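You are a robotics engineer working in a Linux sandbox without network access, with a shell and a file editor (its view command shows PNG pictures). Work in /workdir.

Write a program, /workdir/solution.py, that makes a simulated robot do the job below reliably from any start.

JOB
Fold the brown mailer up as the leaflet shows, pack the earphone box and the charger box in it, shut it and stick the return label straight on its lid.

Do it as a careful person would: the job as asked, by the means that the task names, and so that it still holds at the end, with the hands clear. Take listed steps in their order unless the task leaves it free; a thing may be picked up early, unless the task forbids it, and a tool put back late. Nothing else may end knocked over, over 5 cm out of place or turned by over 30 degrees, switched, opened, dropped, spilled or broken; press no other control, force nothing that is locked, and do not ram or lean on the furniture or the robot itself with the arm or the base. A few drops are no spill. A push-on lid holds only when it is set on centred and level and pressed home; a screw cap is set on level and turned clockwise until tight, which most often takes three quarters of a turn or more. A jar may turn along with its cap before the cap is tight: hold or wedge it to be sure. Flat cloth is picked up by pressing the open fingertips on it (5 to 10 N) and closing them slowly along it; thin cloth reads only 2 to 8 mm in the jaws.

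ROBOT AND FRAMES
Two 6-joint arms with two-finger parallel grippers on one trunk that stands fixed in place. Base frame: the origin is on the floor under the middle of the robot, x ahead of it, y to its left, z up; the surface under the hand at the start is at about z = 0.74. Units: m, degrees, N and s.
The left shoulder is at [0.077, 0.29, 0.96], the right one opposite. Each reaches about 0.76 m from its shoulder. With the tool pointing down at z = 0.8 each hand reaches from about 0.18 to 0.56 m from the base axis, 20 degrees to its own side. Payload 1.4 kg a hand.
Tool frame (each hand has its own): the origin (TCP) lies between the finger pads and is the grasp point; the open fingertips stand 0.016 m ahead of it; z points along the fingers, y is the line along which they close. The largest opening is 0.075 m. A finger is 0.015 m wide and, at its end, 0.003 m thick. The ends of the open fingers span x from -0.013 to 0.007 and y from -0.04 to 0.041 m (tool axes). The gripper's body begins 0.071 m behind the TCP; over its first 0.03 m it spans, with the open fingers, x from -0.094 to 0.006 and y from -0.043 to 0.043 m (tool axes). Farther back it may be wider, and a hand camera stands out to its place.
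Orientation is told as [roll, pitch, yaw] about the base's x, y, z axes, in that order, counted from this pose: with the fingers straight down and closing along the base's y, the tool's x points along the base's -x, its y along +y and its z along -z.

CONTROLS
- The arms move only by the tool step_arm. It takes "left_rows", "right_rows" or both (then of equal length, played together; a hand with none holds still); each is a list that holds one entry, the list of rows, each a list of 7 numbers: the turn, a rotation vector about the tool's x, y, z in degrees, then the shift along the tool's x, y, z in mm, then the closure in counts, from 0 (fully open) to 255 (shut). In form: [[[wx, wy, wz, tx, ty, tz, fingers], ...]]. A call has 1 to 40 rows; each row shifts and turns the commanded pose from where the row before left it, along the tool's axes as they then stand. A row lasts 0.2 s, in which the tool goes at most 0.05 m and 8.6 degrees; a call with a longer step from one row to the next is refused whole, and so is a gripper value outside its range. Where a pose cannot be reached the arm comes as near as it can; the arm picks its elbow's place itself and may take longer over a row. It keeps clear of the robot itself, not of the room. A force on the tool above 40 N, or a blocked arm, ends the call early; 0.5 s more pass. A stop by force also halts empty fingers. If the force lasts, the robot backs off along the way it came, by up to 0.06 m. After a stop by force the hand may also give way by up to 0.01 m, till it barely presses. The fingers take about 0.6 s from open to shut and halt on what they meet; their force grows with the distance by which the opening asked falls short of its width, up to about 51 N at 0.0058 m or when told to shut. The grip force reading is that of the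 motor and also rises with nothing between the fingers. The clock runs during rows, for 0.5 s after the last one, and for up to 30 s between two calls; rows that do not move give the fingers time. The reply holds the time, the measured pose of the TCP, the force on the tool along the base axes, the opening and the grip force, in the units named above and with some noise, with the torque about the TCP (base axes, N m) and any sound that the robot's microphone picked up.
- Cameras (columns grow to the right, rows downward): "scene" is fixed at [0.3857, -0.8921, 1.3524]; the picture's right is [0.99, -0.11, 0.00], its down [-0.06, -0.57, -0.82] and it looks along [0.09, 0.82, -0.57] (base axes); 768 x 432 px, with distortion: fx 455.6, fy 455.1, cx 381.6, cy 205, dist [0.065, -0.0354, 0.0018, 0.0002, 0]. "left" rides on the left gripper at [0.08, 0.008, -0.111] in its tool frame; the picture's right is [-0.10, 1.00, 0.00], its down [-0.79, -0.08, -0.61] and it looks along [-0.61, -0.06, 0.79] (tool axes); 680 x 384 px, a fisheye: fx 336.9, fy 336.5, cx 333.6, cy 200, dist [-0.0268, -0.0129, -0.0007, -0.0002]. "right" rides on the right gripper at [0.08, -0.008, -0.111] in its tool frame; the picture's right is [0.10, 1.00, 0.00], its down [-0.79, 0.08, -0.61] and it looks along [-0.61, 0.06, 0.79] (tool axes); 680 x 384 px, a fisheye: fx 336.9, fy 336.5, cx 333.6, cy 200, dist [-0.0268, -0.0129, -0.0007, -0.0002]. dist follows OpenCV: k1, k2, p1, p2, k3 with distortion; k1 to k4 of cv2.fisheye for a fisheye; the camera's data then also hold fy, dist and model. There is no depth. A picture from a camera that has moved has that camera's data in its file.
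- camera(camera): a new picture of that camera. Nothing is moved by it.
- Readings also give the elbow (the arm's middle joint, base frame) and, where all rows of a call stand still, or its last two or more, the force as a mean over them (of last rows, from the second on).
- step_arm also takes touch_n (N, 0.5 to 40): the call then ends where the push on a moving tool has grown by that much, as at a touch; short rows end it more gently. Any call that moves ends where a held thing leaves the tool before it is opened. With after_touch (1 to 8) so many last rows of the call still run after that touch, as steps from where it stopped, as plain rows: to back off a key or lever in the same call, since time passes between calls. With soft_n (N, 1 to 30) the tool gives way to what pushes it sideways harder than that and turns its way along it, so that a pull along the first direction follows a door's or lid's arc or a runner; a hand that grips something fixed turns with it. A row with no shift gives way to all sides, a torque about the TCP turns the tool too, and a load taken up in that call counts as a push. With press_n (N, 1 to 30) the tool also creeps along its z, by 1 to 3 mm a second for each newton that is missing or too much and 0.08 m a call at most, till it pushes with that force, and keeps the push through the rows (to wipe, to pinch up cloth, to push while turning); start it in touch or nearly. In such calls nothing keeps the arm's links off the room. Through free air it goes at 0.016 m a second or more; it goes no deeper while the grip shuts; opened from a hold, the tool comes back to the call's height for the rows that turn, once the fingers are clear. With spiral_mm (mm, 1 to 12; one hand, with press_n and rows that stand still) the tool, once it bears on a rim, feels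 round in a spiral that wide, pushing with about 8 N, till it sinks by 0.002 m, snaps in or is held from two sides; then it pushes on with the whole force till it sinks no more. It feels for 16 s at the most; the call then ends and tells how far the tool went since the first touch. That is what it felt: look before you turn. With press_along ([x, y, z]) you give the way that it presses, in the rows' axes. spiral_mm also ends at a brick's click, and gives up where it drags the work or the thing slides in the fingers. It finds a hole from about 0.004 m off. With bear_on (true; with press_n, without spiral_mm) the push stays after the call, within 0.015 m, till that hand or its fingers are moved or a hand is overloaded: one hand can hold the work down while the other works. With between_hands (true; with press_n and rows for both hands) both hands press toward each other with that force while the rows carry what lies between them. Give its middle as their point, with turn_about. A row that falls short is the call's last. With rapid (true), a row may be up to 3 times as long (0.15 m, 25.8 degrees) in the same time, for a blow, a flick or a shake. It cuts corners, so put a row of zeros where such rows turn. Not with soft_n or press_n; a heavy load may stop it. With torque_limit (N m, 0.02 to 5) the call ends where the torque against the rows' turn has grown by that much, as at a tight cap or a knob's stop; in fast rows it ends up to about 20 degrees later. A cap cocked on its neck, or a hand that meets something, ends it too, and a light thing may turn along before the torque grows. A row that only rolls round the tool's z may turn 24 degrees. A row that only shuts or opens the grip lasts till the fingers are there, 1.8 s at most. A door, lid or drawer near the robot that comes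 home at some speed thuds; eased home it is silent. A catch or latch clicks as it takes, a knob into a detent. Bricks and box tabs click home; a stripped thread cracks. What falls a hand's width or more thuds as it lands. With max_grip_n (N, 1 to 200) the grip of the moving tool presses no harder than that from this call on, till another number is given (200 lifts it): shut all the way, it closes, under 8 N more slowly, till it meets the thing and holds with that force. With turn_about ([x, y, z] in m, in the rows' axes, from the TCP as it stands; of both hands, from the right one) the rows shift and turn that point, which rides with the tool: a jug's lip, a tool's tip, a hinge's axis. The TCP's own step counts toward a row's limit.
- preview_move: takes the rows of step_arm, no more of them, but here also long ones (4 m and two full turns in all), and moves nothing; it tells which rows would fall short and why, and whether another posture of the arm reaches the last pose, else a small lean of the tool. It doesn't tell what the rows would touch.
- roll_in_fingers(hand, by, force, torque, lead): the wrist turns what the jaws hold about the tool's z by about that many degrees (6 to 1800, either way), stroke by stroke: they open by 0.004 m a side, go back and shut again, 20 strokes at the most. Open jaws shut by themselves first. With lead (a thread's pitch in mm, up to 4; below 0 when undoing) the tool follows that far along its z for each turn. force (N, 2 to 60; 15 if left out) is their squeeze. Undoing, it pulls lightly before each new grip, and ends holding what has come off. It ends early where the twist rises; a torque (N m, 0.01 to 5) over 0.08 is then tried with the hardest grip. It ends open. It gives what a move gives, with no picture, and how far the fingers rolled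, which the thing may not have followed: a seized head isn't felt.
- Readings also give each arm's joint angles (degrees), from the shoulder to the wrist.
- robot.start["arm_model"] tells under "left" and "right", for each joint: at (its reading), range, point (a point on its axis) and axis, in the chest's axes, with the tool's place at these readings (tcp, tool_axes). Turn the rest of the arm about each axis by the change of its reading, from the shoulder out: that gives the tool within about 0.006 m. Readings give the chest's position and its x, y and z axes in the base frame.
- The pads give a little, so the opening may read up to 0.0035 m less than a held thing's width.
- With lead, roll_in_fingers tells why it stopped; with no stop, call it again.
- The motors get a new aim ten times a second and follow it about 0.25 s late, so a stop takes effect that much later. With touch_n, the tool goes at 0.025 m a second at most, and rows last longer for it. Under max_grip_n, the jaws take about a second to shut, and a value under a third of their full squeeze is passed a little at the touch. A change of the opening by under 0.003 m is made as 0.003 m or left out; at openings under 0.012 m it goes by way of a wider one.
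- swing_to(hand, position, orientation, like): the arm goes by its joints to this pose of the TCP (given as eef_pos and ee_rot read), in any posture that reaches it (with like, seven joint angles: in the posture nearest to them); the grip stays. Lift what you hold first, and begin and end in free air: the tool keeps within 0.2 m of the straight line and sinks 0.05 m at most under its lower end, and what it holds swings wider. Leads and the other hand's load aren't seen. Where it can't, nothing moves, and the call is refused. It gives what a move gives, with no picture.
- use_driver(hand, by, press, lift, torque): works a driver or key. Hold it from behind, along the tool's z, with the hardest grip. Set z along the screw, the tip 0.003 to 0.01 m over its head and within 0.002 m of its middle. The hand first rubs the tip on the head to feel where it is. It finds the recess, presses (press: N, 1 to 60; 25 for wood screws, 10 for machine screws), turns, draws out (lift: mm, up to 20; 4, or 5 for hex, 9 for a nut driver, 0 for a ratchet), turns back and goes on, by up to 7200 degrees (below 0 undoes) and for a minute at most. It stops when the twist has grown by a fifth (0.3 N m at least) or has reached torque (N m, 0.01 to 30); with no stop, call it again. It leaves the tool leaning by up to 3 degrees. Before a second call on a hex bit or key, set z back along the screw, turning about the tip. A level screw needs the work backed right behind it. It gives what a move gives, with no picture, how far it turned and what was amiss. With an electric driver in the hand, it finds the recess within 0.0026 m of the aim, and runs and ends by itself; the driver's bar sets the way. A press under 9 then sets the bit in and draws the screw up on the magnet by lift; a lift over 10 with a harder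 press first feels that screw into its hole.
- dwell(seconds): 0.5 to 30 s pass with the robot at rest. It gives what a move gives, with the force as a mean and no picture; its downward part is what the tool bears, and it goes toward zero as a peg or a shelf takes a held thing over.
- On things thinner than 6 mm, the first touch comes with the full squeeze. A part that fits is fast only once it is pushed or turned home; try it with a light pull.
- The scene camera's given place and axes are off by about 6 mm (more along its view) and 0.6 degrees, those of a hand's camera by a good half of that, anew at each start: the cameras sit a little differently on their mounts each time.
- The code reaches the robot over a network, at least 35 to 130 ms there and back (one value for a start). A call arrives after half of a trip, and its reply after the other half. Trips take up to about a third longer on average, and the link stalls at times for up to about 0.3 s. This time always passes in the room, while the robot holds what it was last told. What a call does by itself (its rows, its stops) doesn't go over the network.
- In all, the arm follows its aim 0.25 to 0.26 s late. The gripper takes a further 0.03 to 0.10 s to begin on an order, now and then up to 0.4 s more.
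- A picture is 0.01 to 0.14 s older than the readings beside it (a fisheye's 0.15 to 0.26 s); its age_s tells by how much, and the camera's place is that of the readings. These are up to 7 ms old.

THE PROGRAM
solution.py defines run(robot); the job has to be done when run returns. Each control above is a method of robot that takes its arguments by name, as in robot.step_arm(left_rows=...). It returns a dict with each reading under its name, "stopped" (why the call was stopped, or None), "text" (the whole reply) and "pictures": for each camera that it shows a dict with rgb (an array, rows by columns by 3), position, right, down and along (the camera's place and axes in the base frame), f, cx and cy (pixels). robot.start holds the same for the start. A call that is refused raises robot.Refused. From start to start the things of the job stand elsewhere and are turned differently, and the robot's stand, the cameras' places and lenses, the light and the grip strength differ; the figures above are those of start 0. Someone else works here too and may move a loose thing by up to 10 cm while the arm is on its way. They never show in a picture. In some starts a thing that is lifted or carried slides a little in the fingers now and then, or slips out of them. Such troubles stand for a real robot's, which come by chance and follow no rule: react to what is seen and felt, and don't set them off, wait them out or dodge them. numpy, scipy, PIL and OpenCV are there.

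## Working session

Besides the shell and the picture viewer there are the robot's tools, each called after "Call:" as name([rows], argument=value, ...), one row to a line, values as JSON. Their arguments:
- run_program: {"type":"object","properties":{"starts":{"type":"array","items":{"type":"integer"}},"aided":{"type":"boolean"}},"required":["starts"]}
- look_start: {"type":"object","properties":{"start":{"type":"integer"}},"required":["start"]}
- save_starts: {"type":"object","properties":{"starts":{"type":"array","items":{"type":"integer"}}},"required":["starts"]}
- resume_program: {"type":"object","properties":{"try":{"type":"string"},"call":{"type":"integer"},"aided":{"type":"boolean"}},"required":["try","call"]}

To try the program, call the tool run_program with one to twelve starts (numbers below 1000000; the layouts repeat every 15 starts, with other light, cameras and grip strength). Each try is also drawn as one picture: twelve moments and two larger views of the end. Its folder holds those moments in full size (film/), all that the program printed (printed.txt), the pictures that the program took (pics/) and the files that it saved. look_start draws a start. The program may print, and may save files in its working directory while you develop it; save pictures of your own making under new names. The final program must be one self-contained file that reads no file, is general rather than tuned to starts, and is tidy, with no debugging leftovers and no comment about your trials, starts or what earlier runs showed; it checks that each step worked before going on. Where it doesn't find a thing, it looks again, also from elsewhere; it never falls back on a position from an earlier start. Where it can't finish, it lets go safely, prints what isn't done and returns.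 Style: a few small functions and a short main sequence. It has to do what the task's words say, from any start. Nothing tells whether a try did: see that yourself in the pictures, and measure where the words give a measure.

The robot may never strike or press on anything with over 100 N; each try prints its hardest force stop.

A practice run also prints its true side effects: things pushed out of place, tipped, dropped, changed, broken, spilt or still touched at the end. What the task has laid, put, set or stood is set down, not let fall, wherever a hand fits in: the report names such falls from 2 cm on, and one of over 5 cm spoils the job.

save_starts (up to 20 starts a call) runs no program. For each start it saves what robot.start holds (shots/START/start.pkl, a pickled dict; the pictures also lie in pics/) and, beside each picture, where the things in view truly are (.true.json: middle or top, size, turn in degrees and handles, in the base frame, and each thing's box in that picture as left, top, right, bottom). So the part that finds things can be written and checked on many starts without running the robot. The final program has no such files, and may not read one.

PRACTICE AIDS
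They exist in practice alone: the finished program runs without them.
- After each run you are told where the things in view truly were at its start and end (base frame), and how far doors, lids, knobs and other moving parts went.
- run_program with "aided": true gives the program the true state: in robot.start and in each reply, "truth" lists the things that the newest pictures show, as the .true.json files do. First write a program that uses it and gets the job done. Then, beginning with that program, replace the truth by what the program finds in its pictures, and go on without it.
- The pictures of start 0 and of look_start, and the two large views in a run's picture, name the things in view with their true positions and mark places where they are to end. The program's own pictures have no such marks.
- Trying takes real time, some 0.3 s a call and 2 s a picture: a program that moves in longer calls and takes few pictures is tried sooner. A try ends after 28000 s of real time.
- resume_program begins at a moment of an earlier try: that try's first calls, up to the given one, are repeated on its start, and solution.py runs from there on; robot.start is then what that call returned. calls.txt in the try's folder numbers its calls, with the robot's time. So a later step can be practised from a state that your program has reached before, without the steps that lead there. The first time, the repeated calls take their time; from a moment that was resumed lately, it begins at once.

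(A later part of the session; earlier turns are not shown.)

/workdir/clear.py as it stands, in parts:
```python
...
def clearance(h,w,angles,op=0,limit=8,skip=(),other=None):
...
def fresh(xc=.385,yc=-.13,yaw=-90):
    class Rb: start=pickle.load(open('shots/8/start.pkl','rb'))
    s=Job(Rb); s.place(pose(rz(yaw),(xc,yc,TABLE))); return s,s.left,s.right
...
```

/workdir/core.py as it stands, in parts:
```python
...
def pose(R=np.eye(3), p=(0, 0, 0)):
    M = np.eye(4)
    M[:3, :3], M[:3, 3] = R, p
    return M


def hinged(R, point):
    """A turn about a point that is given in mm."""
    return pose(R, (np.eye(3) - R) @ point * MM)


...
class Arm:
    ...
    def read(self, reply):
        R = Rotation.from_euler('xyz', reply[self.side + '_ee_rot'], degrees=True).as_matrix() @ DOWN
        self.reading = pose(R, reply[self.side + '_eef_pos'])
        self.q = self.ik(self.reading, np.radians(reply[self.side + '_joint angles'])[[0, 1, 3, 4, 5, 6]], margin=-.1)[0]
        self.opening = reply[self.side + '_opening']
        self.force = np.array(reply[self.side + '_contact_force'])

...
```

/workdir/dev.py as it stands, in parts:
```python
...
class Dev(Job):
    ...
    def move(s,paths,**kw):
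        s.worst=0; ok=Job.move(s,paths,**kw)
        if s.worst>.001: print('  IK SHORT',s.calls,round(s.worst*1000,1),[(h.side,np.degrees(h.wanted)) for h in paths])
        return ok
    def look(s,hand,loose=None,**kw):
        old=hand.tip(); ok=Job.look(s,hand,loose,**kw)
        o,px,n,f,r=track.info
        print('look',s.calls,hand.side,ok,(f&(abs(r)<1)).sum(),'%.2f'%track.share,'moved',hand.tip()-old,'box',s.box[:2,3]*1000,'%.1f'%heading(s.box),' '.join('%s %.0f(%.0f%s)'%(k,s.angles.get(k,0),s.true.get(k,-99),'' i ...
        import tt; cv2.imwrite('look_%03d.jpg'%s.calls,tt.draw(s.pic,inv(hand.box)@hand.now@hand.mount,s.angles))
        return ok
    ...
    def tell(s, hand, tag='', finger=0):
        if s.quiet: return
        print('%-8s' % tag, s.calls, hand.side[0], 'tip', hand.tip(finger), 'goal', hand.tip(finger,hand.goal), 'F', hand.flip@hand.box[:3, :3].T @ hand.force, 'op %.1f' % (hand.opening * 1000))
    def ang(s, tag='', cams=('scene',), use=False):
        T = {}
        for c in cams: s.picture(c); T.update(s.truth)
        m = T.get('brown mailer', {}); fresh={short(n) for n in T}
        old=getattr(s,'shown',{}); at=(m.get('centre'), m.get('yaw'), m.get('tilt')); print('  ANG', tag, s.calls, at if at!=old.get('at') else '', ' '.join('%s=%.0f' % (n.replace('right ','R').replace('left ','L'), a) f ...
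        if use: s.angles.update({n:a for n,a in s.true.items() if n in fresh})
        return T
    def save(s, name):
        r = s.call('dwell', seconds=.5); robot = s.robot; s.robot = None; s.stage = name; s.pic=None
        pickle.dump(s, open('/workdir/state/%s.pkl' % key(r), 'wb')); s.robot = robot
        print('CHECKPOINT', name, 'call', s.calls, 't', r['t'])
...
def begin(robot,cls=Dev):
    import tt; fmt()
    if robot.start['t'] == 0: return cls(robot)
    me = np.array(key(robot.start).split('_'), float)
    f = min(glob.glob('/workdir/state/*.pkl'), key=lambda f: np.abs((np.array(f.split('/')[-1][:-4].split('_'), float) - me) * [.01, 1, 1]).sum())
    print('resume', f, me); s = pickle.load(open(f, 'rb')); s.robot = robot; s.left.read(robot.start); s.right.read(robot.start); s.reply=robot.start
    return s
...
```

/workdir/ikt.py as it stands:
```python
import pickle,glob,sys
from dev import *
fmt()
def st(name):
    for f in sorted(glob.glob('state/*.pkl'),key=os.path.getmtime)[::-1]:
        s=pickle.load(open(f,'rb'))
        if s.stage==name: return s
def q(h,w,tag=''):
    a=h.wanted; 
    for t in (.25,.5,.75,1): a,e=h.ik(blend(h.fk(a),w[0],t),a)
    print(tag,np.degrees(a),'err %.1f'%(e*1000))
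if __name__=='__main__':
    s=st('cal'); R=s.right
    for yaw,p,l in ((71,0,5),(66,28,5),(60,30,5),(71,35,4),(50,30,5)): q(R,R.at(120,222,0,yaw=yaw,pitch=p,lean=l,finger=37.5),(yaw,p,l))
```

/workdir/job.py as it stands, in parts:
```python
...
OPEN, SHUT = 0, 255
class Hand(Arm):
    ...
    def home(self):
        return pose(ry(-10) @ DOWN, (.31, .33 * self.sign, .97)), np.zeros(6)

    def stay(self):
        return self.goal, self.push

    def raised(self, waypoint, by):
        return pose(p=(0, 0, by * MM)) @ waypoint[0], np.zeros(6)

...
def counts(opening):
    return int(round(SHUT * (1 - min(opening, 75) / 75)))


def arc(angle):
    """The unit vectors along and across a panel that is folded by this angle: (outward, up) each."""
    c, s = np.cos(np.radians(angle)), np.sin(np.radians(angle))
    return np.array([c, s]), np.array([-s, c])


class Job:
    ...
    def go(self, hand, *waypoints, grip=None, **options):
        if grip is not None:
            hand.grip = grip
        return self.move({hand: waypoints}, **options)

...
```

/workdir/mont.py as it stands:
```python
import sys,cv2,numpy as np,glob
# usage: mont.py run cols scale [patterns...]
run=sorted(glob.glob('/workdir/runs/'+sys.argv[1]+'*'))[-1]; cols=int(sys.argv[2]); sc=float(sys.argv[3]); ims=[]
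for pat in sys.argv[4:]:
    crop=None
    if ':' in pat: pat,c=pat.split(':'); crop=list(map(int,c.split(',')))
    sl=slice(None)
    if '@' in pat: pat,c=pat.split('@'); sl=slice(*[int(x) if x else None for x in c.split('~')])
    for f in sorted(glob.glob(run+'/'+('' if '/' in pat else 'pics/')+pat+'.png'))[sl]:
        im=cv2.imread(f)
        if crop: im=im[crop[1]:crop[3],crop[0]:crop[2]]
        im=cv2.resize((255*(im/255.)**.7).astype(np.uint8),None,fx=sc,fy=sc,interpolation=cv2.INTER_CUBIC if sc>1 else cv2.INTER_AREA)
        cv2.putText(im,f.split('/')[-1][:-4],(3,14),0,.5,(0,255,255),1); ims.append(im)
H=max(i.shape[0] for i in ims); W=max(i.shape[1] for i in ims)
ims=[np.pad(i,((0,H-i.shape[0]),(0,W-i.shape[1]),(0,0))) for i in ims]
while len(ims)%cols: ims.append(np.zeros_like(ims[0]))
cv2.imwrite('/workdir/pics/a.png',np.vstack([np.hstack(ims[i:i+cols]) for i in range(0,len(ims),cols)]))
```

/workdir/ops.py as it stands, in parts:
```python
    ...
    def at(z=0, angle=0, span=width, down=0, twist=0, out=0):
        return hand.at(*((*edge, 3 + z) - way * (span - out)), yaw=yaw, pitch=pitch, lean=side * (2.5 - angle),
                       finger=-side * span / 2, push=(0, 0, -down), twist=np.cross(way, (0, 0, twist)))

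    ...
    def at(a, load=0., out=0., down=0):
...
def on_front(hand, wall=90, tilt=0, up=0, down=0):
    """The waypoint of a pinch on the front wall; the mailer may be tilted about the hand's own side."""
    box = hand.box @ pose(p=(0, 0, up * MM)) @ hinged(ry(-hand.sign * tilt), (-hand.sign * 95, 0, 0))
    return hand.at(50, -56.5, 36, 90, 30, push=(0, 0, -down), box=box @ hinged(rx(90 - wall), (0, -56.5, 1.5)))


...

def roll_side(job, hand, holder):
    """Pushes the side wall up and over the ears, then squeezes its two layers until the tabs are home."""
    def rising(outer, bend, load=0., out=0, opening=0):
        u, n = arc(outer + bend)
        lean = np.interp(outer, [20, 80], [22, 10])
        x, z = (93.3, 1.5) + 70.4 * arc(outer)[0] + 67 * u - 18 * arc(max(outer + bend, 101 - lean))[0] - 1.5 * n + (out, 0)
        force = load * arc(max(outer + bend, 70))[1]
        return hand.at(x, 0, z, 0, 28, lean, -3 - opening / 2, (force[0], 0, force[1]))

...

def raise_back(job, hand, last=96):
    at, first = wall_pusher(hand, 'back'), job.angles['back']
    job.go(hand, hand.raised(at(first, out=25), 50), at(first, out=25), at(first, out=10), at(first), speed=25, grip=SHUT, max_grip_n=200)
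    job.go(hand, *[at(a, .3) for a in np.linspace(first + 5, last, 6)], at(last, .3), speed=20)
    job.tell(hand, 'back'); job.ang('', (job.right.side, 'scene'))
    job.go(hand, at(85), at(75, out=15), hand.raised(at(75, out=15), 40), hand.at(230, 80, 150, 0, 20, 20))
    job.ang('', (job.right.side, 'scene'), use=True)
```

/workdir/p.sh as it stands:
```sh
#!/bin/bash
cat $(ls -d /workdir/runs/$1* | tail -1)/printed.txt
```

View /workdir/pics/a.png

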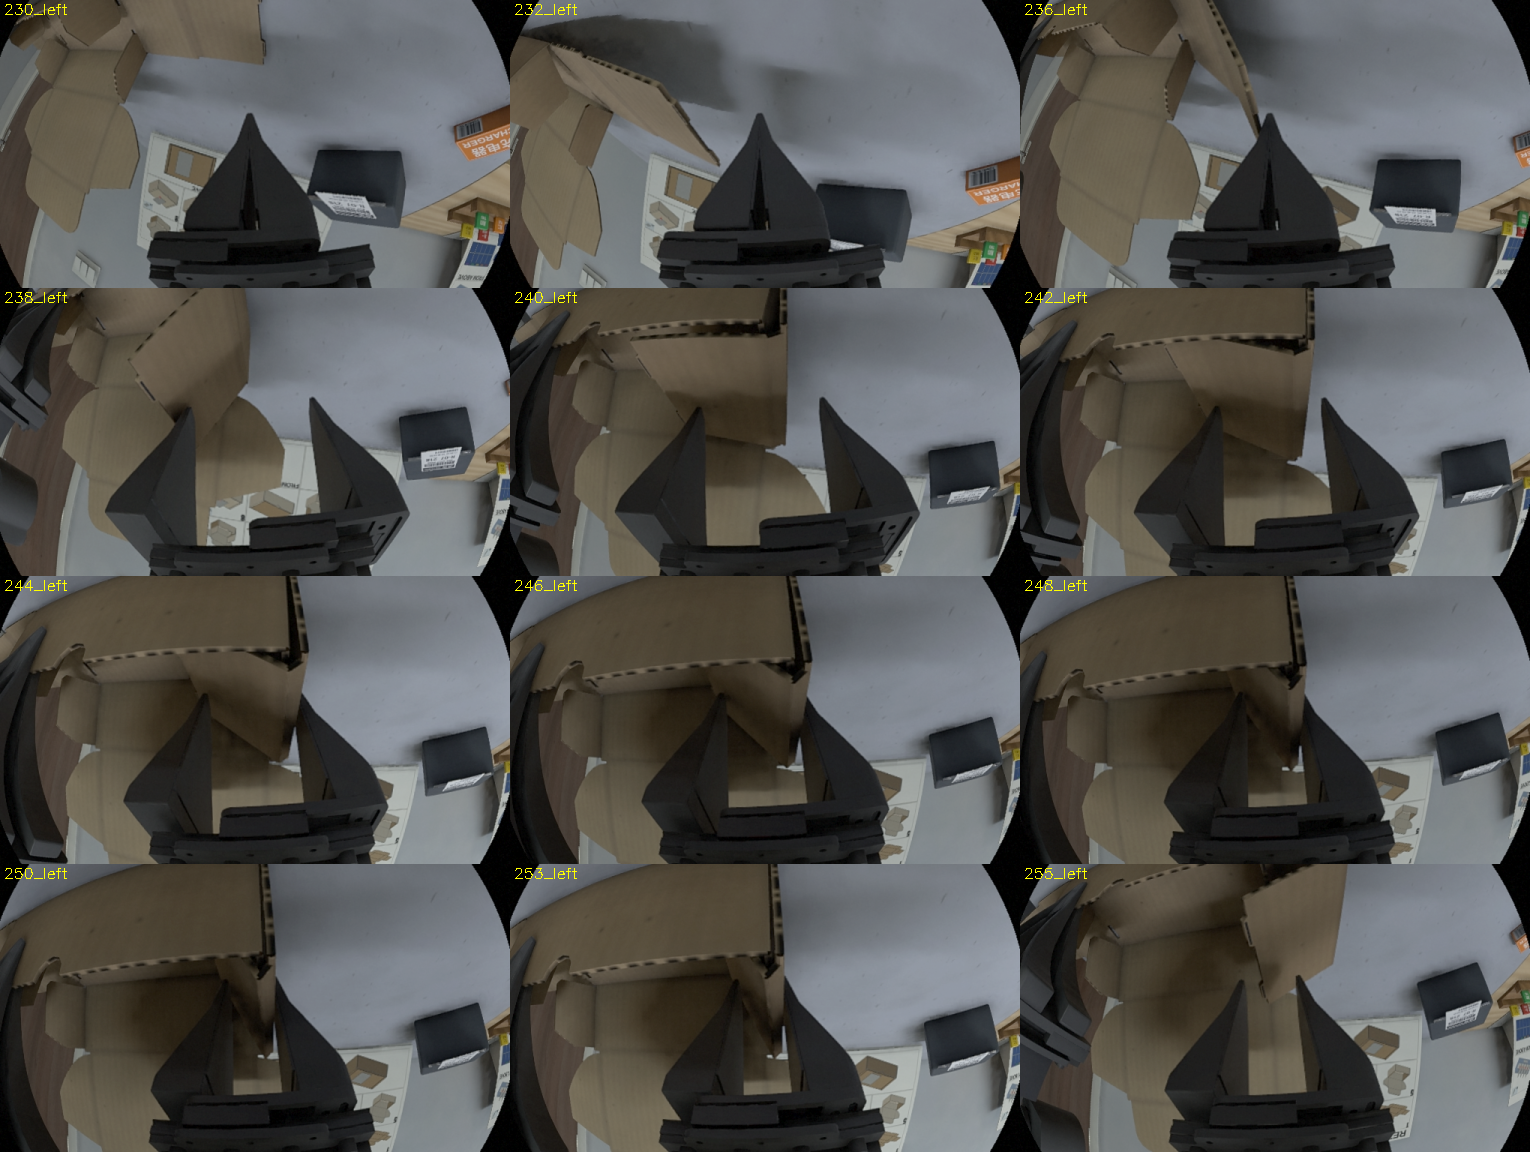

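```bash
cd /workdir
python3 - <<'E'
import re
s=open('ops.py').read()
a=s.index('def roll_side'); b=s.index('def raise_back')
new='''def on_lid(hand, wall=90, out=0, down=0):
    """The waypoint of a pinch on the lid from the side."""
    return hand.at(72 + out, 56.5, 130 + .3 * out, 90, 70, push=(0, 0, -down), box=hand.box @ hinged(rx(wall - 90), (0, 56.5, 1.5)))


def take_lid(job, hand):
    job.go(hand, on_lid(hand, job.angles['back'], out=110), grip=counts(60), max_grip_n=200)
    job.look(hand, {'back': 8, 'front': 8})
    wall = job.angles['back']
    job.go(hand, on_lid(hand, wall, out=80), on_lid(hand, wall), on_lid(hand, wall))
    job.go(hand, *[hand.stay()] * 4, grip=SHUT)
    job.tell(hand, 'pinch')


def rising(hand, outer, bend, load=0., out=0, opening=0, off=0):
    """The waypoint of a fingertip that pushes on the inner wall, for these angles of the side's creases."""
    u, n = arc(outer + bend)
    lean = np.interp(outer, [20, 80], [22, 10])
    x, z = (93.3, 1.5) + 70.4 * arc(outer)[0] + 67 * u - 18 * arc(max(outer + bend, 101 - lean))[0] - (1.5 + off) * n + (out, 0)
    force = load * arc(max(outer + bend, 70))[1]
    return hand.at(x, 0, z, 0, 28, lean, -3 - opening / 2, (force[0], 0, force[1]))


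def raise_side(job, hand, holder):
    """Pushes the side wall up and over the ears."""
    wall = job.angles['front']
    job.go(hand, hand.raised(rising(hand, 17, 12, out=35), 50), grip=SHUT)
    job.look(hand)
    job.move({hand: [rising(hand, 17, 12, out=35)], holder: [on_front(holder, wall, 9, 10)]}, speed=15, spin=3)
    job.ang('tilt', (hand.side, 'scene'))
    job.go(hand, rising(hand, 17, 12, out=15), rising(hand, 17, 12, 1, out=7), rising(hand, 17, 12, 2, out=7))
    job.tell(hand, 'hook', -3)
    job.move({hand: [rising(hand, a, 12, 2, out=o) for a, o in ((19, 5), (21, 3), (24, 1), (27, 0), (30, 0), (33, 0), (36, 0))],
              holder: [on_front(holder, w, t, t, d) for w, t, d in ((wall, 6, 0), (wall, 3, 0), (wall, 0, 2), (84, 0, 5), (88, 0, 8), (88, 0, 12))]})
    job.tell(hand, 'half', -3); job.tell(holder); job.ang('', (hand.side,))
    job.go(hand, rising(hand, 40, 14, 2, opening=25), rising(hand, 44, 14, 2, opening=50), *[rising(hand, a, 14, 1.6, opening=70) for a in (48, 58, 68, 78, 86, 91)], speed=20, grip=counts(70))
    job.tell(hand, 'up', -38); job.ang('', (hand.side,))
    job.go(hand, *[rising(hand, 91, b, 2.8, opening=70) for b in range(26, 99, 12)], speed=14)
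    job.tell(hand, 'over', -38); job.ang('', (hand.side,))


def roll_again(job, hand):
    outer, bend = job.angles[hand.side + ' outer'], job.angles[hand.side + ' top'] + job.angles[hand.side + ' inner']
    job.go(hand, rising(hand, outer, bend, opening=70, off=40), rising(hand, outer, bend, opening=70, off=10), grip=counts(70), max_grip_n=200)
    job.go(hand, *[rising(hand, outer + (91 - outer) * t, bend + (100 - bend) * t, 1 + 1.8 * t, opening=70) for t in np.linspace(0, 1, 7)], speed=14)
    job.tell(hand, 'over', -38); job.ang('', (hand.side,))


def latch_side(job, hand):
    """Squeezes the side wall's two layers until the tabs are home."""
    def astride(z, opening, down, inward=0, lean=0):
        return hand.at(95.5, 0, z, 0, 28, lean, opening / 2, (-inward, 0, -down))

    for z, opening, lean in ((50, 60, 8), (40, 50, 5), (34, 42, 2), (30, 28, 0), (28, 16, 0)):
        job.go(hand, astride(z, opening, 2.5, lean=lean), astride(z, opening, 2.5, lean=lean), grip=counts(opening))
        job.tell(hand, 'astride', opening / 2); job.ang('', (hand.side,))
    job.go(hand, *[astride(28, 10, 2)] * 4, grip=SHUT, max_grip_n=40)
    job.tell(hand, 'squeeze', 5); job.ang('', (hand.side,))
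    job.go(hand, astride(28, 10, 0), astride(28, 10, 0), astride(110, 10, 0), grip=counts(30))
    job.ang('', (hand.side, 'scene'), use=True)


'''
open('ops.py','w').write(s[:a]+new+s[b:])
E
cat > t2.py <<'E'
from clear import *; from ops import *
for xc,yc in((.375,-.19),(.36,-.1),(.42,-.28),(.42,-.1)):
  s,L,R=fresh(xc,yc)
  A={'front':80,'back':80,**{a+' '+b+' ear':85 for a in('left','right') for b in('front','back')}}
  for h in (L,R):
    for w,o in((72,110),(72,0),(90,0)):
        print(xc,yc,h.side,w,o,clearance(h,on_lid(h,w,o),{**A,'back':w},60 if o else 12,limit=4))
E
python3 t2.py
cat > solution.py <<'E'
import sys; sys.path.insert(0,'/workdir')
from dev import *
from ops import *
def run(robot):
    s=begin(robot); L,R=s.left,s.right; s.quiet=False
    s.go(L,L.at(170,0,170,0,28,10),grip=counts(70),max_grip_n=200)
    s.go(R,on_front(R,88),on_front(R,84),on_front(R,84),on_front(R,84,up=80),R.at(190,20,170,90,50),grip=counts(44)); s.ang('free',('right','scene'),use=True)
    take_lid(s,R); s.go(R,on_lid(R,80),on_lid(R,86,down=3),on_lid(R,91,down=8)); s.tell(R); s.ang('lid',('left','right','scene'),use=True)
    s.save('lid'); roll_again(s,L); latch_side(s,L); s.save('side1')
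E
```

```text
0.375 -0.19 left 72 110 q[ 19  44  79  25  22 -37] 
0.375 -0.19 left 72 0 q[ 31  53  75   2  30 -17] 
0.375 -0.19 left 90 0 q[ 35  39 100 -17  40 -26] 
0.375 -0.19 right 72 110 q[ -27   49   64   86   31 -103] SHORT 20 
0.375 -0.19 right 72 0 q[ -15   52   69   86   27 -104] SHORT 8 
0.375 -0.19 right 90 0 q[ -17   38   92   74   27 -116] SHORT 6 
0.36 -0.1 left 72 110 q[  8  43  80  52  19 -65] 
0.36 -0.1 left 72 0 q[ 22  43  91   8  24 -30] 
0.36 -0.1 left 90 0 q[ 26  29 115 -15  32 -35] 
0.36 -0.1 right 72 110 q[ -17   46   71   86   27 -102] SHORT 11 
0.36 -0.1 right 72 0 q[ -3  52  72  82  21 -99] 
0.36 -0.1 right 90 0 q[  -4   31  104   56   20 -102] 
0.42 -0.28 left 72 110 q[ 26  63  48  25  27 -23] 
0.42 -0.28 left 72 0 q[36 90  4 28 36 -9] SHORT 31 
0.42 -0.28 left 90 0 q[ 40  58  65  -4  44 -22] 
0.42 -0.28 right 72 110 q[-34  61  41  86  30 -97] SHORT 31 
0.42 -0.28 right 72 0 q[ -23   59   52   86   29 -100] SHORT 18 
0.42 -0.28 right 90 0 q[ -25   50   68   86   32 -116] SHORT 13 
0.42 -0.1 left 72 110 q[  7  60  47  70  19 -68] 
0.42 -0.1 left 72 0 q[ 20  56  65  25  23 -35] 
0.42 -0.1 left 90 0 q[ 23  39  98  -3  30 -39] 
0.42 -0.1 right 72 110 q[-16  57  51  86  25 -93] SHORT 14 
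0.42 -0.1 right 72 0 q[ -3  63  49  86  21 -91] SHORT 2 
0.42 -0.1 right 90 0 q[  -4   43   85   62   20 -100] 
```

```bash
cd /workdir; python3 - <<'E'
s=open('ops.py').read()
s=s.replace("return hand.at(72 + out, 56.5, 130 + .3 * out, 90, 70, push=(0, 0, -down), box=hand.box @ hinged(rx(wall - 90), (0, 56.5, 1.5)))",
"y, z = (56.5, 1.5) + 122 * arc(wall)[0]\n    return hand.at(70 + out, y, z + .3 * out, 90, 52, push=(0, 0, -down))")
open('ops.py','w').write(s)
E
python3 t2.py
```

```text
0.375 -0.19 left 72 110 q[ 26  36  83  32  45 -52] 
0.375 -0.19 left 72 0 q[ 37  50  68  25  51 -39] lid -1@z172[t-29,-26]; flap 0@z171[t-31,-23]; Lwing -1@z156[t-5,-32]
0.375 -0.19 left 90 0 q[ 40  42  81  18  53 -37] 
0.375 -0.19 right 72 110 q[ -24   43   68   86   44 -116] SHORT 7 
0.375 -0.19 right 72 0 q[ -10   41   81   71   39 -106] lid -1@z172[t-29,-26]; flap 0@z171[t-31,-23]; Rwing -1@z156[t-5,-32]
0.375 -0.19 right 90 0 q[ -11   33   93   68   39 -108] 
0.36 -0.1 left 72 110 q[ 15  28  94  39  41 -66] 
0.36 -0.1 left 72 0 q[ 29  37  90  22  46 -48] lid -1@z172[t-29,-26]; flap 0@z171[t-31,-23]; Lwing -1@z156[t-5,-32]
0.36 -0.1 left 90 0 q[ 31  30 101  16  48 -45] 
0.36 -0.1 right 72 110 q[ -13   37   79   80   40 -111] 
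0.36 -0.1 right 72 0 q[  2  32  95  49  38 -86] lid -1@z172[t-29,-26]; flap 0@z171[t-31,-23]; Rwing -1@z156[t-5,-32]
0.36 -0.1 right 90 0 q[  3  24 106  46  38 -86] 
0.42 -0.28 left 72 110 q[ 32  58  45  43  48 -44] 
0.42 -0.28 left 72 0 q[ 41  83   8  42  55 -31] SHORT 7 lid -1@z172[t-29,-26]; flap 0@z171[t-31,-23]; Lwing -1@z156[t-5,-32]
0.42 -0.28 left 90 0 q[ 44  79  12  48  55 -33] SHORT 2 
0.42 -0.28 right 72 110 q[ -31   54   48   86   45 -116] SHORT 16 
0.42 -0.28 right 72 0 q[ -20   55   55   86   42 -116] SHORT 5 lid -1@z172[t-29,-26]; flap 0@z171[t-31,-23]; Rwing -1@z156[t-5,-32]
0.42 -0.28 right 90 0 q[ -21   49   66   86   44 -116] SHORT 4 
0.42 -0.1 left 72 110 q[ 13  42  71  50  40 -69] 
0.42 -0.1 left 72 0 q[ 26  50  67  35  45 -52] lid -1@z172[t-29,-26]; flap 0@z171[t-31,-23]; Lwing -1@z156[t-5,-32]
0.42 -0.1 left 90 0 q[ 28  41  81  27  46 -50] 
0.42 -0.1 right 72 110 q[ -12   50   56   86   39 -107] SHORT 1 
0.42 -0.1 right 72 0 q[  2  45  73  59  38 -86] lid -1@z172[t-29,-26]; flap 0@z171[t-31,-23]; Rwing -1@z156[t-5,-32]
0.42 -0.1 right 90 0 q[  2  36  87  54  38 -86] 
```

```bash
cd /workdir; python3 - <<'E'
s=open('ops.py').read()
s=s.replace("on_lid(hand, job.angles['back'], out=110), grip=counts(60)","on_lid(hand, job.angles['back'], out=85), grip=OPEN")
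s=s.replace("on_lid(hand, wall, out=80), on_lid(hand, wall), on_lid(hand, wall))\n    job.go(hand, *[hand.stay()] * 4, grip=SHUT)","on_lid(hand, wall + 3, out=75), on_lid(hand, wall + 3))\n    job.go(hand, *[on_lid(hand, a) for a in np.linspace(wall + 3, 88, 5)], grip=SHUT)")
open('ops.py','w').write(s)
E
sed -i 's/s.go(R,on_lid(R,80),on_lid(R,86,down=3)/s.go(R,on_lid(R,89,down=3)/' solution.py
```

```text
(no output)
```

Call:
resume_program(try="044_start8", call=218, aided=true)

```text
start 8: the program ran to its end; ended at 329 s after 33 calls; force stops 0; side effects: return box lid is still touched; return box right dust is still touched; picture: runs/045_start8/film.png
truly, at the start (base frame, m): brown mailer middle [0.346, -0.119, 0.741], turned -91.0 degrees; earphone box middle [0.285, 0.273, 0.749], turned 2.0 degrees; brown mailer inside top [0.35, -0.119, 0.743], turned -91.0 degrees; charger box middle [0.406, 0.283, 0.75], turned -30.0 degrees; return label middle [0.547, 0.166, 0.815], turned -59.0 degrees; brown mailer left inner wall middle [0.348, 0.081, 0.741], turned to 0.0 degrees (shut 90.0, open 0.0); brown mailer front wall middle [0.256, -0.118, 0.741], turned to 0.0 degrees (shut 90.0, open 0.0); brown mailer left wall top middle [0.348, 0.045, 0.741], turned to 0.0 degrees (shut 90.0, open 0.0); brown mailer left front ear middle [0.259, -0.003, 0.741], turned to -0.0 degrees (shut 90.0, open 0.0); brown mailer left outer wall middle [0.347, 0.008, 0.741], turned to -0.0 degrees (shut 90.0, open 0.0); brown mailer right front ear middle [0.257, -0.233, 0.741], turned to -0.0 degrees (shut 90.0, open 0.0); label feeder middle [0.582, 0.187, 0.777], turned -59.0 degrees; brown mailer right outer wall middle [0.345, -0.246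, 0.741], turned to -0.0 degrees (shut 90.0, open 0.0); brown mailer back wall middle [0.436, -0.12, 0.741], turned to -0.0 degrees (shut 90.0, open 0.0); brown mailer left back ear middle [0.436, -0.005, 0.741], turned to 0.0 degrees (shut 90.0, open 0.0); brown mailer right wall top middle [0.345, -0.283, 0.741], turned to 0.0 degrees (shut 90.0, open 0.0)
truly, at the end (base frame, m): brown mailer middle [0.369, -0.189, 0.741], turned -94.0 degrees; earphone box middle [0.285, 0.273, 0.749], turned 2.0 degrees; brown mailer inside top [0.373, -0.189, 0.743], turned -94.0 degrees; charger box middle [0.406, 0.283, 0.75], turned -30.0 degrees; return label middle [0.547, 0.166, 0.815], turned -59.0 degrees; brown mailer right lid wing middle [0.421, -0.299, 0.863], turned to -1.0 degrees (shut 90.0, open 0.0); brown mailer left inner wall middle [0.377, -0.072, 0.824], turned to 69.9 degrees (shut 90.0, open 0.0); brown mailer left lid wing middle [0.435, -0.086, 0.863], turned to 1.3 degrees (shut 90.0, open 0.0); brown mailer left wall top middle [0.379, -0.052, 0.797], turned to 11.1 degrees (shut 90.0, open 0.0); brown mailer lid middle [0.428, -0.193, 0.863], turned to 5.8 degrees (shut 90.0, open 0.0); brown mailer left front ear middle [0.339, -0.093, 0.777], turned to 81.8 degrees (shut 90.0, open 0.0); brown mailer left back ear middle [0.409, -0.099, 0.775], turned to 83.6 degrees (shut 90.0, open 0.0); brown mailer left outer wall middle [0.377, -0.074, 0.768], turned to 50.8 degrees (shut 90.0, open 0.0); brown mailer right back ear middle [0.397, -0.285, 0.775], turned to 80.5 degrees (shut 90.0, open 0.0); brown mailer tuck flap middle [0.425, -0.193, 0.948], turned to -0.2 degrees (shut 90.0, open 0.0); brown mailer back wall middle [0.428, -0.193, 0.775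], turned to 86.3 degrees (shut 90.0, open 0.0)
truly, parts that move: brown mailer left inner wall turns from 90 (shut) to 0 (open) degrees: 0 at the start, 0 to 120.7 on the way, 69.9 at the end; brown mailer front wall turns from 90 (shut) to 0 (open) degrees: 0 at the start, 0 to 91.8 on the way, 91.7 at the end; brown mailer left wall top turns from 90 (shut) to 0 (open) degrees: 0 at the start, -10.3 to 63.2 on the way, 11.1 at the end; brown mailer left front ear turns from 90 (shut) to 0 (open) degrees: -0 at the start, -0 to 143.6 on the way, 81.8 at the end; brown mailer left outer wall turns from 90 (shut) to 0 (open) degrees: -0 at the start, -0 to 91.5 on the way, 50.8 at the end; brown mailer right front ear turns from 90 (shut) to 0 (open) degrees: -0 at the start, -0 to 89.3 on the way, 89 at the end; brown mailer right outer wall turns from 90 (shut) to 0 (open) degrees: -0 at the start, -0 to 2.2 on the way, 0.1 at the end; brown mailer back wall turns from 90 (shut) to 0 (open) degrees: -0 at the start, -0 to 87.5 on the way, 86.3 at the end
resume /workdir/state/301.7_0.3687_-0.2456.pkl [301.7   0.4  -0.2]
  IK SHORT 220 6.9 [('right', array([ -27.8,   27.9,   88. ,   86.6,   50.8, -116.6]))]
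  ANG free 222 ([0.364, -0.191, 0.741], -91.0, 0) Lfront ear=82
  IK SHORT 223 3.1 [('right', array([ -21.6,   40. ,   76.3,   86.6,   44.8, -116.6]))]
look 225 right True 202 0.72 moved [4.4 5.  0.9] box [ 375.5 -186.8] -91.3 back 72(72?) front 80(88?)
  IK SHORT 226 1.4 [('right', array([  -9.4,   37.9,   86.2,   69.7,   41.2, -101.3]))]
pinch    227 r tip [ 66.8  60.  125.2] goal [ 70.   60.8 123.5] F [-0.1  2.3  0.3] op 2.0
         228 r tip [ 69.3  56.8 122. ] goal [ 70.   54.4 123.5] F [-0.1  1.7  5. ] op 2.0
  ANG lid 231 ([0.363, -0.178, 0.741], -92.0, 0) back=87 Louter=44 lid=4
CHECKPOINT lid call 232 t 314.8
over     234 l tip [73.8 15.1 73.4] goal [43.7 -0.  63.9] F [12.5 -5.5 10. ] op 69.0
  ANG  235 ([0.373, -0.187, 0.742], -97.0, 0) back=85 Lback ear=84 Lfront ear=85 Linner=75 Louter=60 Ltop=38 lid=7 Rwing=-4
astride  236 l tip [100.    4.6  55. ] goal [95.5 -0.  50. ] F [ 1.6 -0.4  2.7] op 60.2
  ANG  237 ([0.372, -0.189, 0.741], -95.0, 0) Lback ear=88 Lfront ear=141 Louter=82
astride  238 l tip [94.1  5.5 54.7] goal [95.5  0.  40. ] F [ 2.3 -2.6  6.5] op 50.7
  ANG  239  front=92 Lfront ear=144 Linner=82 Louter=88 Ltop=29
astride  240 l tip [89.1  5.9 55.5] goal [95.5  0.  34. ] F [ 4.9 -2.9  9. ] op 45.9
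  ANG  241  Lback ear=100 Linner=111 Louter=91 Ltop=-1
astride  242 l tip [82.9  6.1 55.6] goal [95.5  0.  30. ] F [ 6.8 -3.5 10.7] op 43.5
  ANG  243  Lback ear=110 Lfront ear=141 Linner=118 Ltop=-8
astride  244 l tip [79.1  7.6 56.6] goal [95.5  0.  28. ] F [ 3.8 -3.2 11. ] op 41.8
  ANG  245  Lfront ear=140 Linner=120 Ltop=-10
squeeze  246 l tip [77.   8.4 57. ] goal [95.5  0.  28. ] F [ 0.7 -2.8 10.6] op 41.5
  ANG  247  Lback ear=108 Lfront ear=138
  ANG  250 ([0.369, -0.189, 0.741], -94.0, 0) Lback ear=84 Lfront ear=82 Linner=70 Louter=51 Ltop=11 Rwing=-1
CHECKPOINT side1 call 251 t 328.6
```

```bash
cd /workdir; python3 mont.py 045 3 0.75 '*left@-9~' '*right@-2~' '*scene@-1~:200,50,768,384'
```

```text
(no output)
```

View /workdir/pics/a.png

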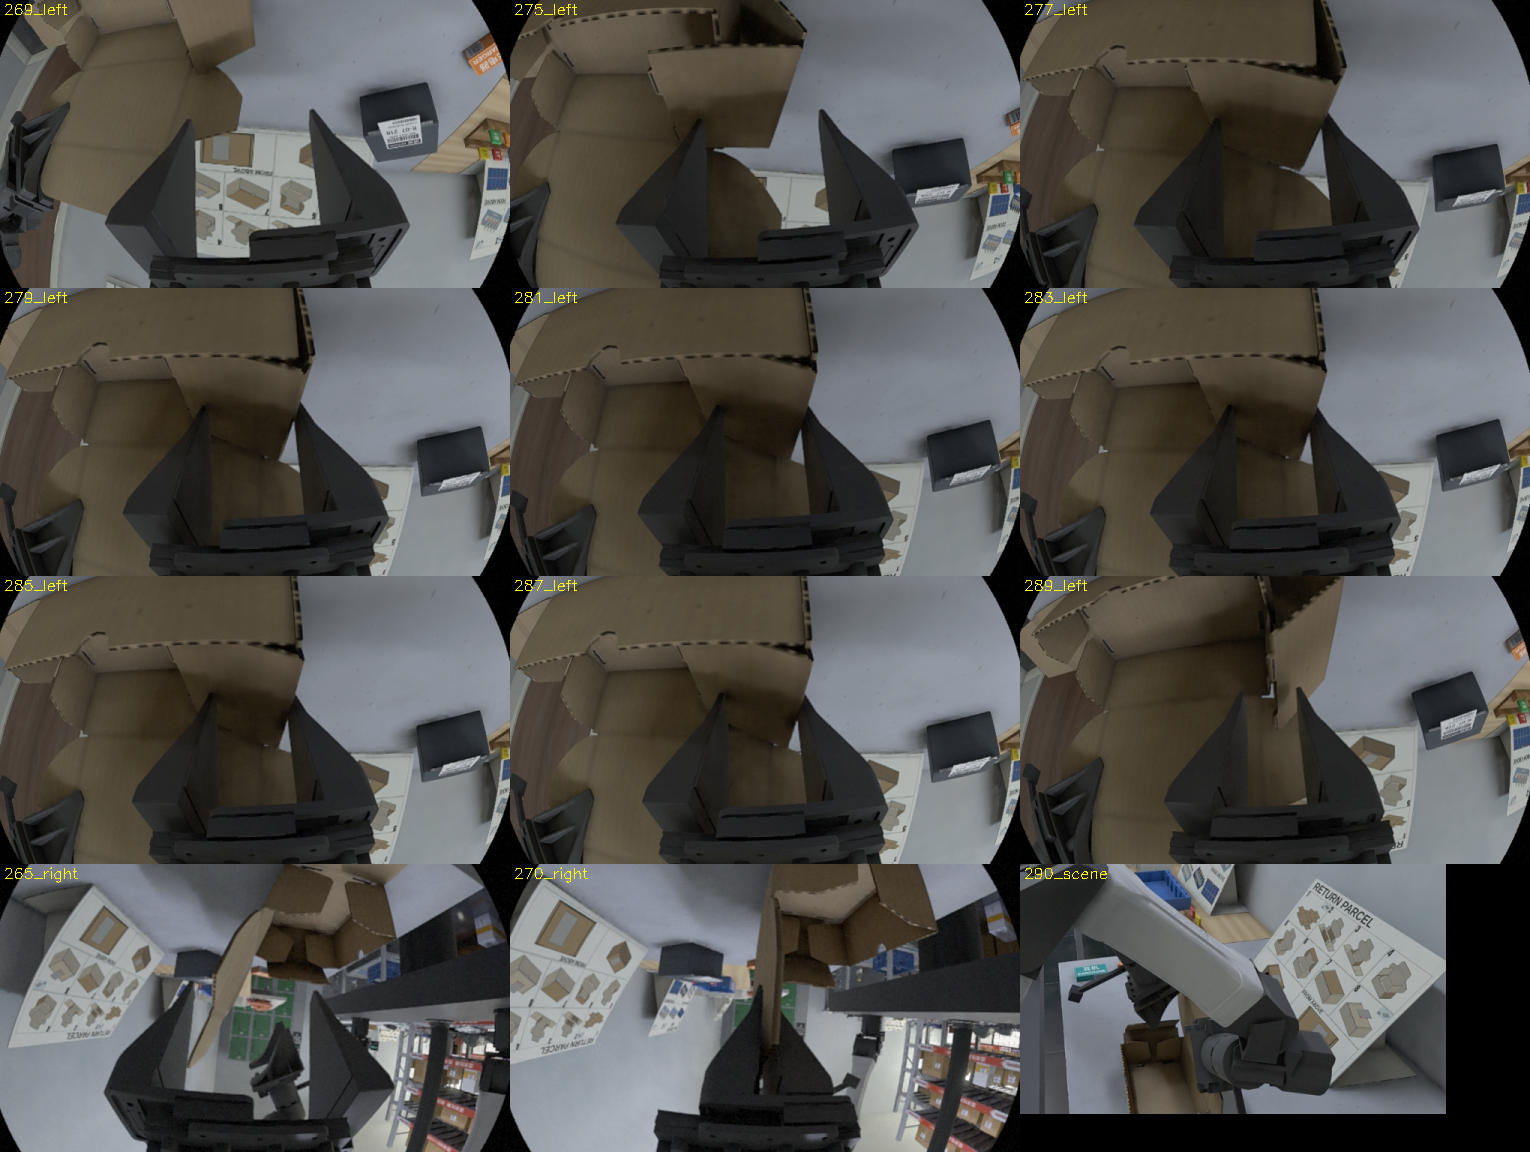

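```bash
cd /workdir
python3 - <<'E'
s=open('ops.py').read()
s=s.replace("y, z = (56.5, 1.5) + 122 * arc(wall)[0]\n    return hand.at(70 + out","y, z = (56.5, 1.5) + 134 * arc(wall)[0]\n    return hand.at(77 + out")
s=s.replace("out=85), grip=OPEN)","out=75), grip=OPEN)").replace("on_lid(hand, wall + 3, out=75), ","on_lid(hand, wall + 3, out=65), ").replace("np.linspace(wall + 3, 88, 5)","np.linspace(wall + 3, 83, 5)")
a=s.index('def raise_side'); b=s.index("    job.tell(hand, 'half', -3)")
s=s[:a]+'''def tilted(hand, waypoint, tilt, up):
    """The waypoint of a hand that holds the mailer, tilted about the hand's own side and lifted."""
    return hand.box @ pose(p=(0, 0, up * MM)) @ hinged(ry(-hand.sign * tilt), (-hand.sign * 95, 0, 0)) @ inv(hand.box) @ waypoint[0], np.zeros(6)


def raise_side(job, hand, holder, pressed):
    """Pushes the side wall up and over the ears."""
    held = holder.stay()
    job.go(hand, hand.raised(rising(hand, 17, 12, out=35), 50), grip=SHUT)
    job.look(hand)
    job.move({hand: [rising(hand, 17, 12, out=35)], holder: [tilted(holder, held, 9, 10)]}, speed=15, spin=3)
    job.ang('tilt', (hand.side, 'scene'))
    job.go(hand, rising(hand, 17, 12, out=15), rising(hand, 17, 12, 1, out=7), rising(hand, 17, 12, 2, out=7))
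    job.tell(hand, 'hook', -3)
    job.move({hand: [rising(hand, a, 12, 2, out=o) for a, o in ((19, 5), (21, 3), (24, 1), (27, 0), (30, 0), (33, 0), (36, 0))],
              holder: [tilted(holder, held, t, t) for t in (6, 3, 0)] + [pressed]})
'''+s[b:]
open('ops.py','w').write(s)
E
cat > solution.py <<'E'
import sys; sys.path.insert(0,'/workdir')
from dev import *
from ops import *
def run(robot):
    s=begin(robot); L,R=s.left,s.right; s.quiet=False
    s.go(R,on_front(R,85),on_front(R,92),on_front(R,92),on_front(R,84))
    s.go(R,on_front(R,84),on_front(R,84),on_front(R,84,up=80),R.at(190,20,170,90,50),grip=counts(44)); s.ang('free',('right','scene'),use=True)
    take_lid(s,R); s.ang('lid',('right','scene'),use=True)
    s.save('lid'); raise_side(s,L,R,on_lid(R,92,down=8)); s.save('over'); latch_side(s,L); s.save('side1')
E
```

```text
(no output)
```

Call:
resume_program(try="044_start8", call=189, aided=true)

```text
start 8: the program ran to its end; ended at 315 s after 42 calls; force stops 0; side effects: return box lid is still touched; return box right dust is still touched; return box left inner is still touched; return box flap is still touched; picture: runs/046_start8/film.png
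truly, at the start (base frame, m): brown mailer middle [0.346, -0.119, 0.741], turned -91.0 degrees; earphone box middle [0.285, 0.273, 0.749], turned 2.0 degrees; brown mailer inside top [0.35, -0.119, 0.743], turned -91.0 degrees; charger box middle [0.406, 0.283, 0.75], turned -30.0 degrees; return label middle [0.547, 0.166, 0.815], turned -59.0 degrees; brown mailer left inner wall middle [0.348, 0.081, 0.741], turned to 0.0 degrees (shut 90.0, open 0.0); brown mailer front wall middle [0.256, -0.118, 0.741], turned to 0.0 degrees (shut 90.0, open 0.0); brown mailer left wall top middle [0.348, 0.045, 0.741], turned to 0.0 degrees (shut 90.0, open 0.0); brown mailer left front ear middle [0.259, -0.003, 0.741], turned to -0.0 degrees (shut 90.0, open 0.0); brown mailer left outer wall middle [0.347, 0.008, 0.741], turned to -0.0 degrees (shut 90.0, open 0.0); brown mailer right front ear middle [0.257, -0.233, 0.741], turned to -0.0 degrees (shut 90.0, open 0.0); label feeder middle [0.582, 0.187, 0.777], turned -59.0 degrees; brown mailer right outer wall middle [0.345, -0.246, 0.741], turned to -0.0 degrees (shut 90.0, open 0.0); brown mailer back wall middle [0.436, -0.12, 0.741], turned to -0.0 degrees (shut 90.0, open 0.0); brown mailer left back ear middle [0.436, -0.005, 0.741], turned to 0.0 degrees (shut 90.0, open 0.0); brown mailer right wall top middle [0.345, -0.283, 0.741], turned to 0.0 degrees (shut 90.0, open 0.0)
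truly, at the end (base frame, m): brown mailer middle [0.381, -0.204, 0.742], turned -93.0 degrees; earphone box middle [0.285, 0.273, 0.749], turned 2.0 degrees; brown mailer inside top [0.385, -0.205, 0.743], turned -93.0 degrees; charger box middle [0.406, 0.283, 0.75], turned -30.0 degrees; return label middle [0.547, 0.166, 0.815], turned -59.0 degrees; brown mailer left inner wall middle [0.389, -0.072, 0.837], turned to 7.5 degrees (shut 90.0, open 0.0); brown mailer right lid wing middle [0.429, -0.314, 0.863], turned to -1.5 degrees (shut 90.0, open 0.0); brown mailer left wall top middle [0.389, -0.074, 0.801], turned to 24.3 degrees (shut 90.0, open 0.0); brown mailer left lid wing middle [0.442, -0.101, 0.863], turned to -1.4 degrees (shut 90.0, open 0.0); brown mailer left front ear middle [0.349, -0.109, 0.778], turned to 81.5 degrees (shut 90.0, open 0.0); brown mailer lid middle [0.435, -0.208, 0.863], turned to 6.5 degrees (shut 90.0, open 0.0); brown mailer left outer wall middle [0.388, -0.093, 0.77], turned to 56.5 degrees (shut 90.0, open 0.0); brown mailer left back ear middle [0.419, -0.115, 0.774], turned to 86.1 degrees (shut 90.0, open 0.0); brown mailer tuck flap middle [0.428, -0.207, 0.948], turned to -1.2 degrees (shut 90.0, open 0.0); brown mailer right back ear middle [0.408, -0.3, 0.774], turned to 80.5 degrees (shut 90.0, open 0.0); brown mailer back wall middle [0.438, -0.208, 0.775], turned to 88.5 degrees (shut 90.0, open 0.0)
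truly, parts that move: brown mailer left inner wall turns from 90 (shut) to 0 (open) degrees: 0 at the start, 0 to 16.6 on the way, 7.5 at the end; brown mailer front wall turns from 90 (shut) to 0 (open) degrees: 0 at the start, 0 to 83.3 on the way, 83.3 at the end; brown mailer left wall top turns from 90 (shut) to 0 (open) degrees: 0 at the start, -0.4 to 41.6 on the way, 24.3 at the end; brown mailer left front ear turns from 90 (shut) to 0 (open) degrees: -0 at the start, -0 to 83.2 on the way, 81.5 at the end; brown mailer left outer wall turns from 90 (shut) to 0 (open) degrees: -0 at the start, -0 to 66.2 on the way, 56.5 at the end; brown mailer right front ear turns from 90 (shut) to 0 (open) degrees: -0 at the start, -0 to 89.3 on the way, 89.1 at the end; brown mailer right outer wall turns from 90 (shut) to 0 (open) degrees: -0 at the start, -0 to 2.7 on the way, 2.7 at the end; brown mailer back wall turns from 90 (shut) to 0 (open) degrees: -0 at the start, -0 to 88.5 on the way, 88.5 at the end
('right', array([ -10.7,   36.1,   86.1,   73.5,   41.5, -103.7]))]
pinch    198 r tip [ 76.4  72.6 134.7] goal [ 77.   72.8 134.5] F [1.5 1.3 0.4] op 2.0
  ANG lid 200 ([0.378, -0.19, 0.742], -92.0, 0) back=88 lid=2
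CHECKPOINT lid call 201 t 291.5
look 204 left True 172 0.59 moved [ -3.9 -10.4   0.8] box [ 376.4 -187.3] -91.6 
  IK SHORT 205 1.1 [('left', array([ 29.5,  24.4, 129.6,  -7.7,  85.3,  35.8])), ('right', array([ -16.9,   40.3,   81.6,   86.6,   35.7, -116.6]))]
  ANG tilt 207 ([0.377, -0.195, 0.761], -92.0, 7) Router=3
hook     208 l tip [217.4   2.9  40.5] goal [223.5  -0.   35.6] F [-0.  -0.1 -0.7] op 0.0
half     209 l tip [191.6   1.   74.2] goal [193.8  -0.1  73.7] F [ 2.8 -0.7 -0.9] op 0.0
         209 r tip [ 81.9  63.2 131.9] goal [ 76.9  50.6 135.4] F [1.8 3.4 5.2] op 2.0
  ANG  210 ([0.374, -0.195, 0.741], -93.0, 0) back=86 Linner=14 Louter=22 Ltop=16 lid=8
up       211 l tip [ 73.6  -1.6 124.1] goal [ 80.9  -0.  119.5] F [ 3.  -1.7  0.6] op 70.0
  ANG  212 ([0.373, -0.195, 0.742], -93.0, 0) Lback ear=87 Linner=17 Louter=66 Ltop=42 lid=6
over     213 l tip [ 46.3  40.4 114.5] goal [43.4  0.  65.8] F [ 9.2 -5.8 13.1] op 69.4
  ANG  214 ([0.38, -0.199, 0.742], -99.0, 1) back=82 flap=-7 Lback ear=82 Linner=8 Louter=57 Ltop=25 lid=11 Rwing=-6
CHECKPOINT over call 215 t 304.7
astride  216 l tip [121.3  18.7  63.4] goal [95.5 -0.  50. ] F [12.7 -4.8  7.6] op 59.8
  ANG  217 ([0.378, -0.203, 0.742], -98.0, 0) back=80 flap=-2 Lback ear=79 Louter=51 lid=14
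astride  218 l tip [115.1  21.   64.9] goal [95.5  0.  40. ] F [ 9.8 -3.7  9.2] op 49.0
  ANG  219 ([0.378, -0.204, 0.742], -98.0, 1) Louter=57
astride  220 l tip [111.7  23.4  65. ] goal [95.5  0.  34. ] F [11.7 -5.2 10.3] op 41.8
  ANG  221 ([0.378, -0.205, 0.742], -98.0, 0) back=78 flap=-0 lid=17
astride  222 l tip [113.9  22.4  61.2] goal [95.5  0.  30. ] F [ 8.9 -3.3 11.1] op 27.5
  ANG  223 ([0.379, -0.205, 0.741], -97.0, 0) back=80 Louter=53 Ltop=34 lid=14 Rwing=-4
astride  224 l tip [116.2  22.6  59. ] goal [95.5  0.  28. ] F [ 3.4 -1.3 11. ] op 16.3
  ANG  225 ([0.38, -0.206, 0.741], -96.0, 0) back=82 Linner=10 Louter=50 Ltop=37 Lwing=-3 lid=12
squeeze  226 l tip [121.9  20.2  55.4] goal [95.5  0.  28. ] F [ 7.8 -2.2 10.9] op 2.7
  ANG  227 ([0.383, -0.209, 0.742], -94.0, 0) back=85 Lback ear=81 Linner=11 Louter=44 Ltop=39 Lwing=-8 Rwing=-1
  ANG  230 ([0.381, -0.204, 0.742], -94.0, 0) back=88 Lback ear=86 Linner=8 Louter=56 Ltop=24 Lwing=-1 lid=6
CHECKPOINT side1 call 231 t 315.1
```

```bash
cd /workdir; ./p.sh 046 | head -12; python3 mont.py 046 3 0.75 '*left@-13~-7' '*right@-3~' '*scene@-3~:200,50,768,384'
```

```text
resume /workdir/state/279.4_0.3730_-0.2458.pkl [279.4   0.4  -0.2]
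  IK SHORT 191 7.3 [('right', array([ -27.7,   28. ,   87.8,   86.6,   51. , -116.6]))]
  ANG free 193 ([0.363, -0.193, 0.741], -91.0, 0) Lback ear=72 Lfront ear=82 Rback ear=81 Rfront ear=89
  IK SHORT 194 5.0 [('right', array([ -22.1,   38.5,   75.4,   86.6,   45.2, -115.1]))]
look 196 right True 213 0.80 moved [2.3 5.4 1. ] box [ 374.6 -187.6] -91.2 back 76(80?) front 81(75?)
  IK SHORT 197 1.9 [('right', array([ -10.7,   36.1,   86.1,   73.5,   41.5, -103.7]))]
pinch    198 r tip [ 76.4  72.6 134.7] goal [ 77.   72.8 134.5] F [1.5 1.3 0.4] op 2.0
  ANG lid 200 ([0.378, -0.19, 0.742], -92.0, 0) back=88 lid=2
CHECKPOINT lid call 201 t 291.5
look 204 left True 172 0.59 moved [ -3.9 -10.4   0.8] box [ 376.4 -187.3] -91.6 
  IK SHORT 205 1.1 [('left', array([ 29.5,  24.4, 129.6,  -7.7,  85.3,  35.8])), ('right', array([ -16.9,   40.3,   81.6,   86.6,   35.7, -116.6]))]
  ANG tilt 207 ([0.377, -0.195, 0.761], -92.0, 7) Router=3
```

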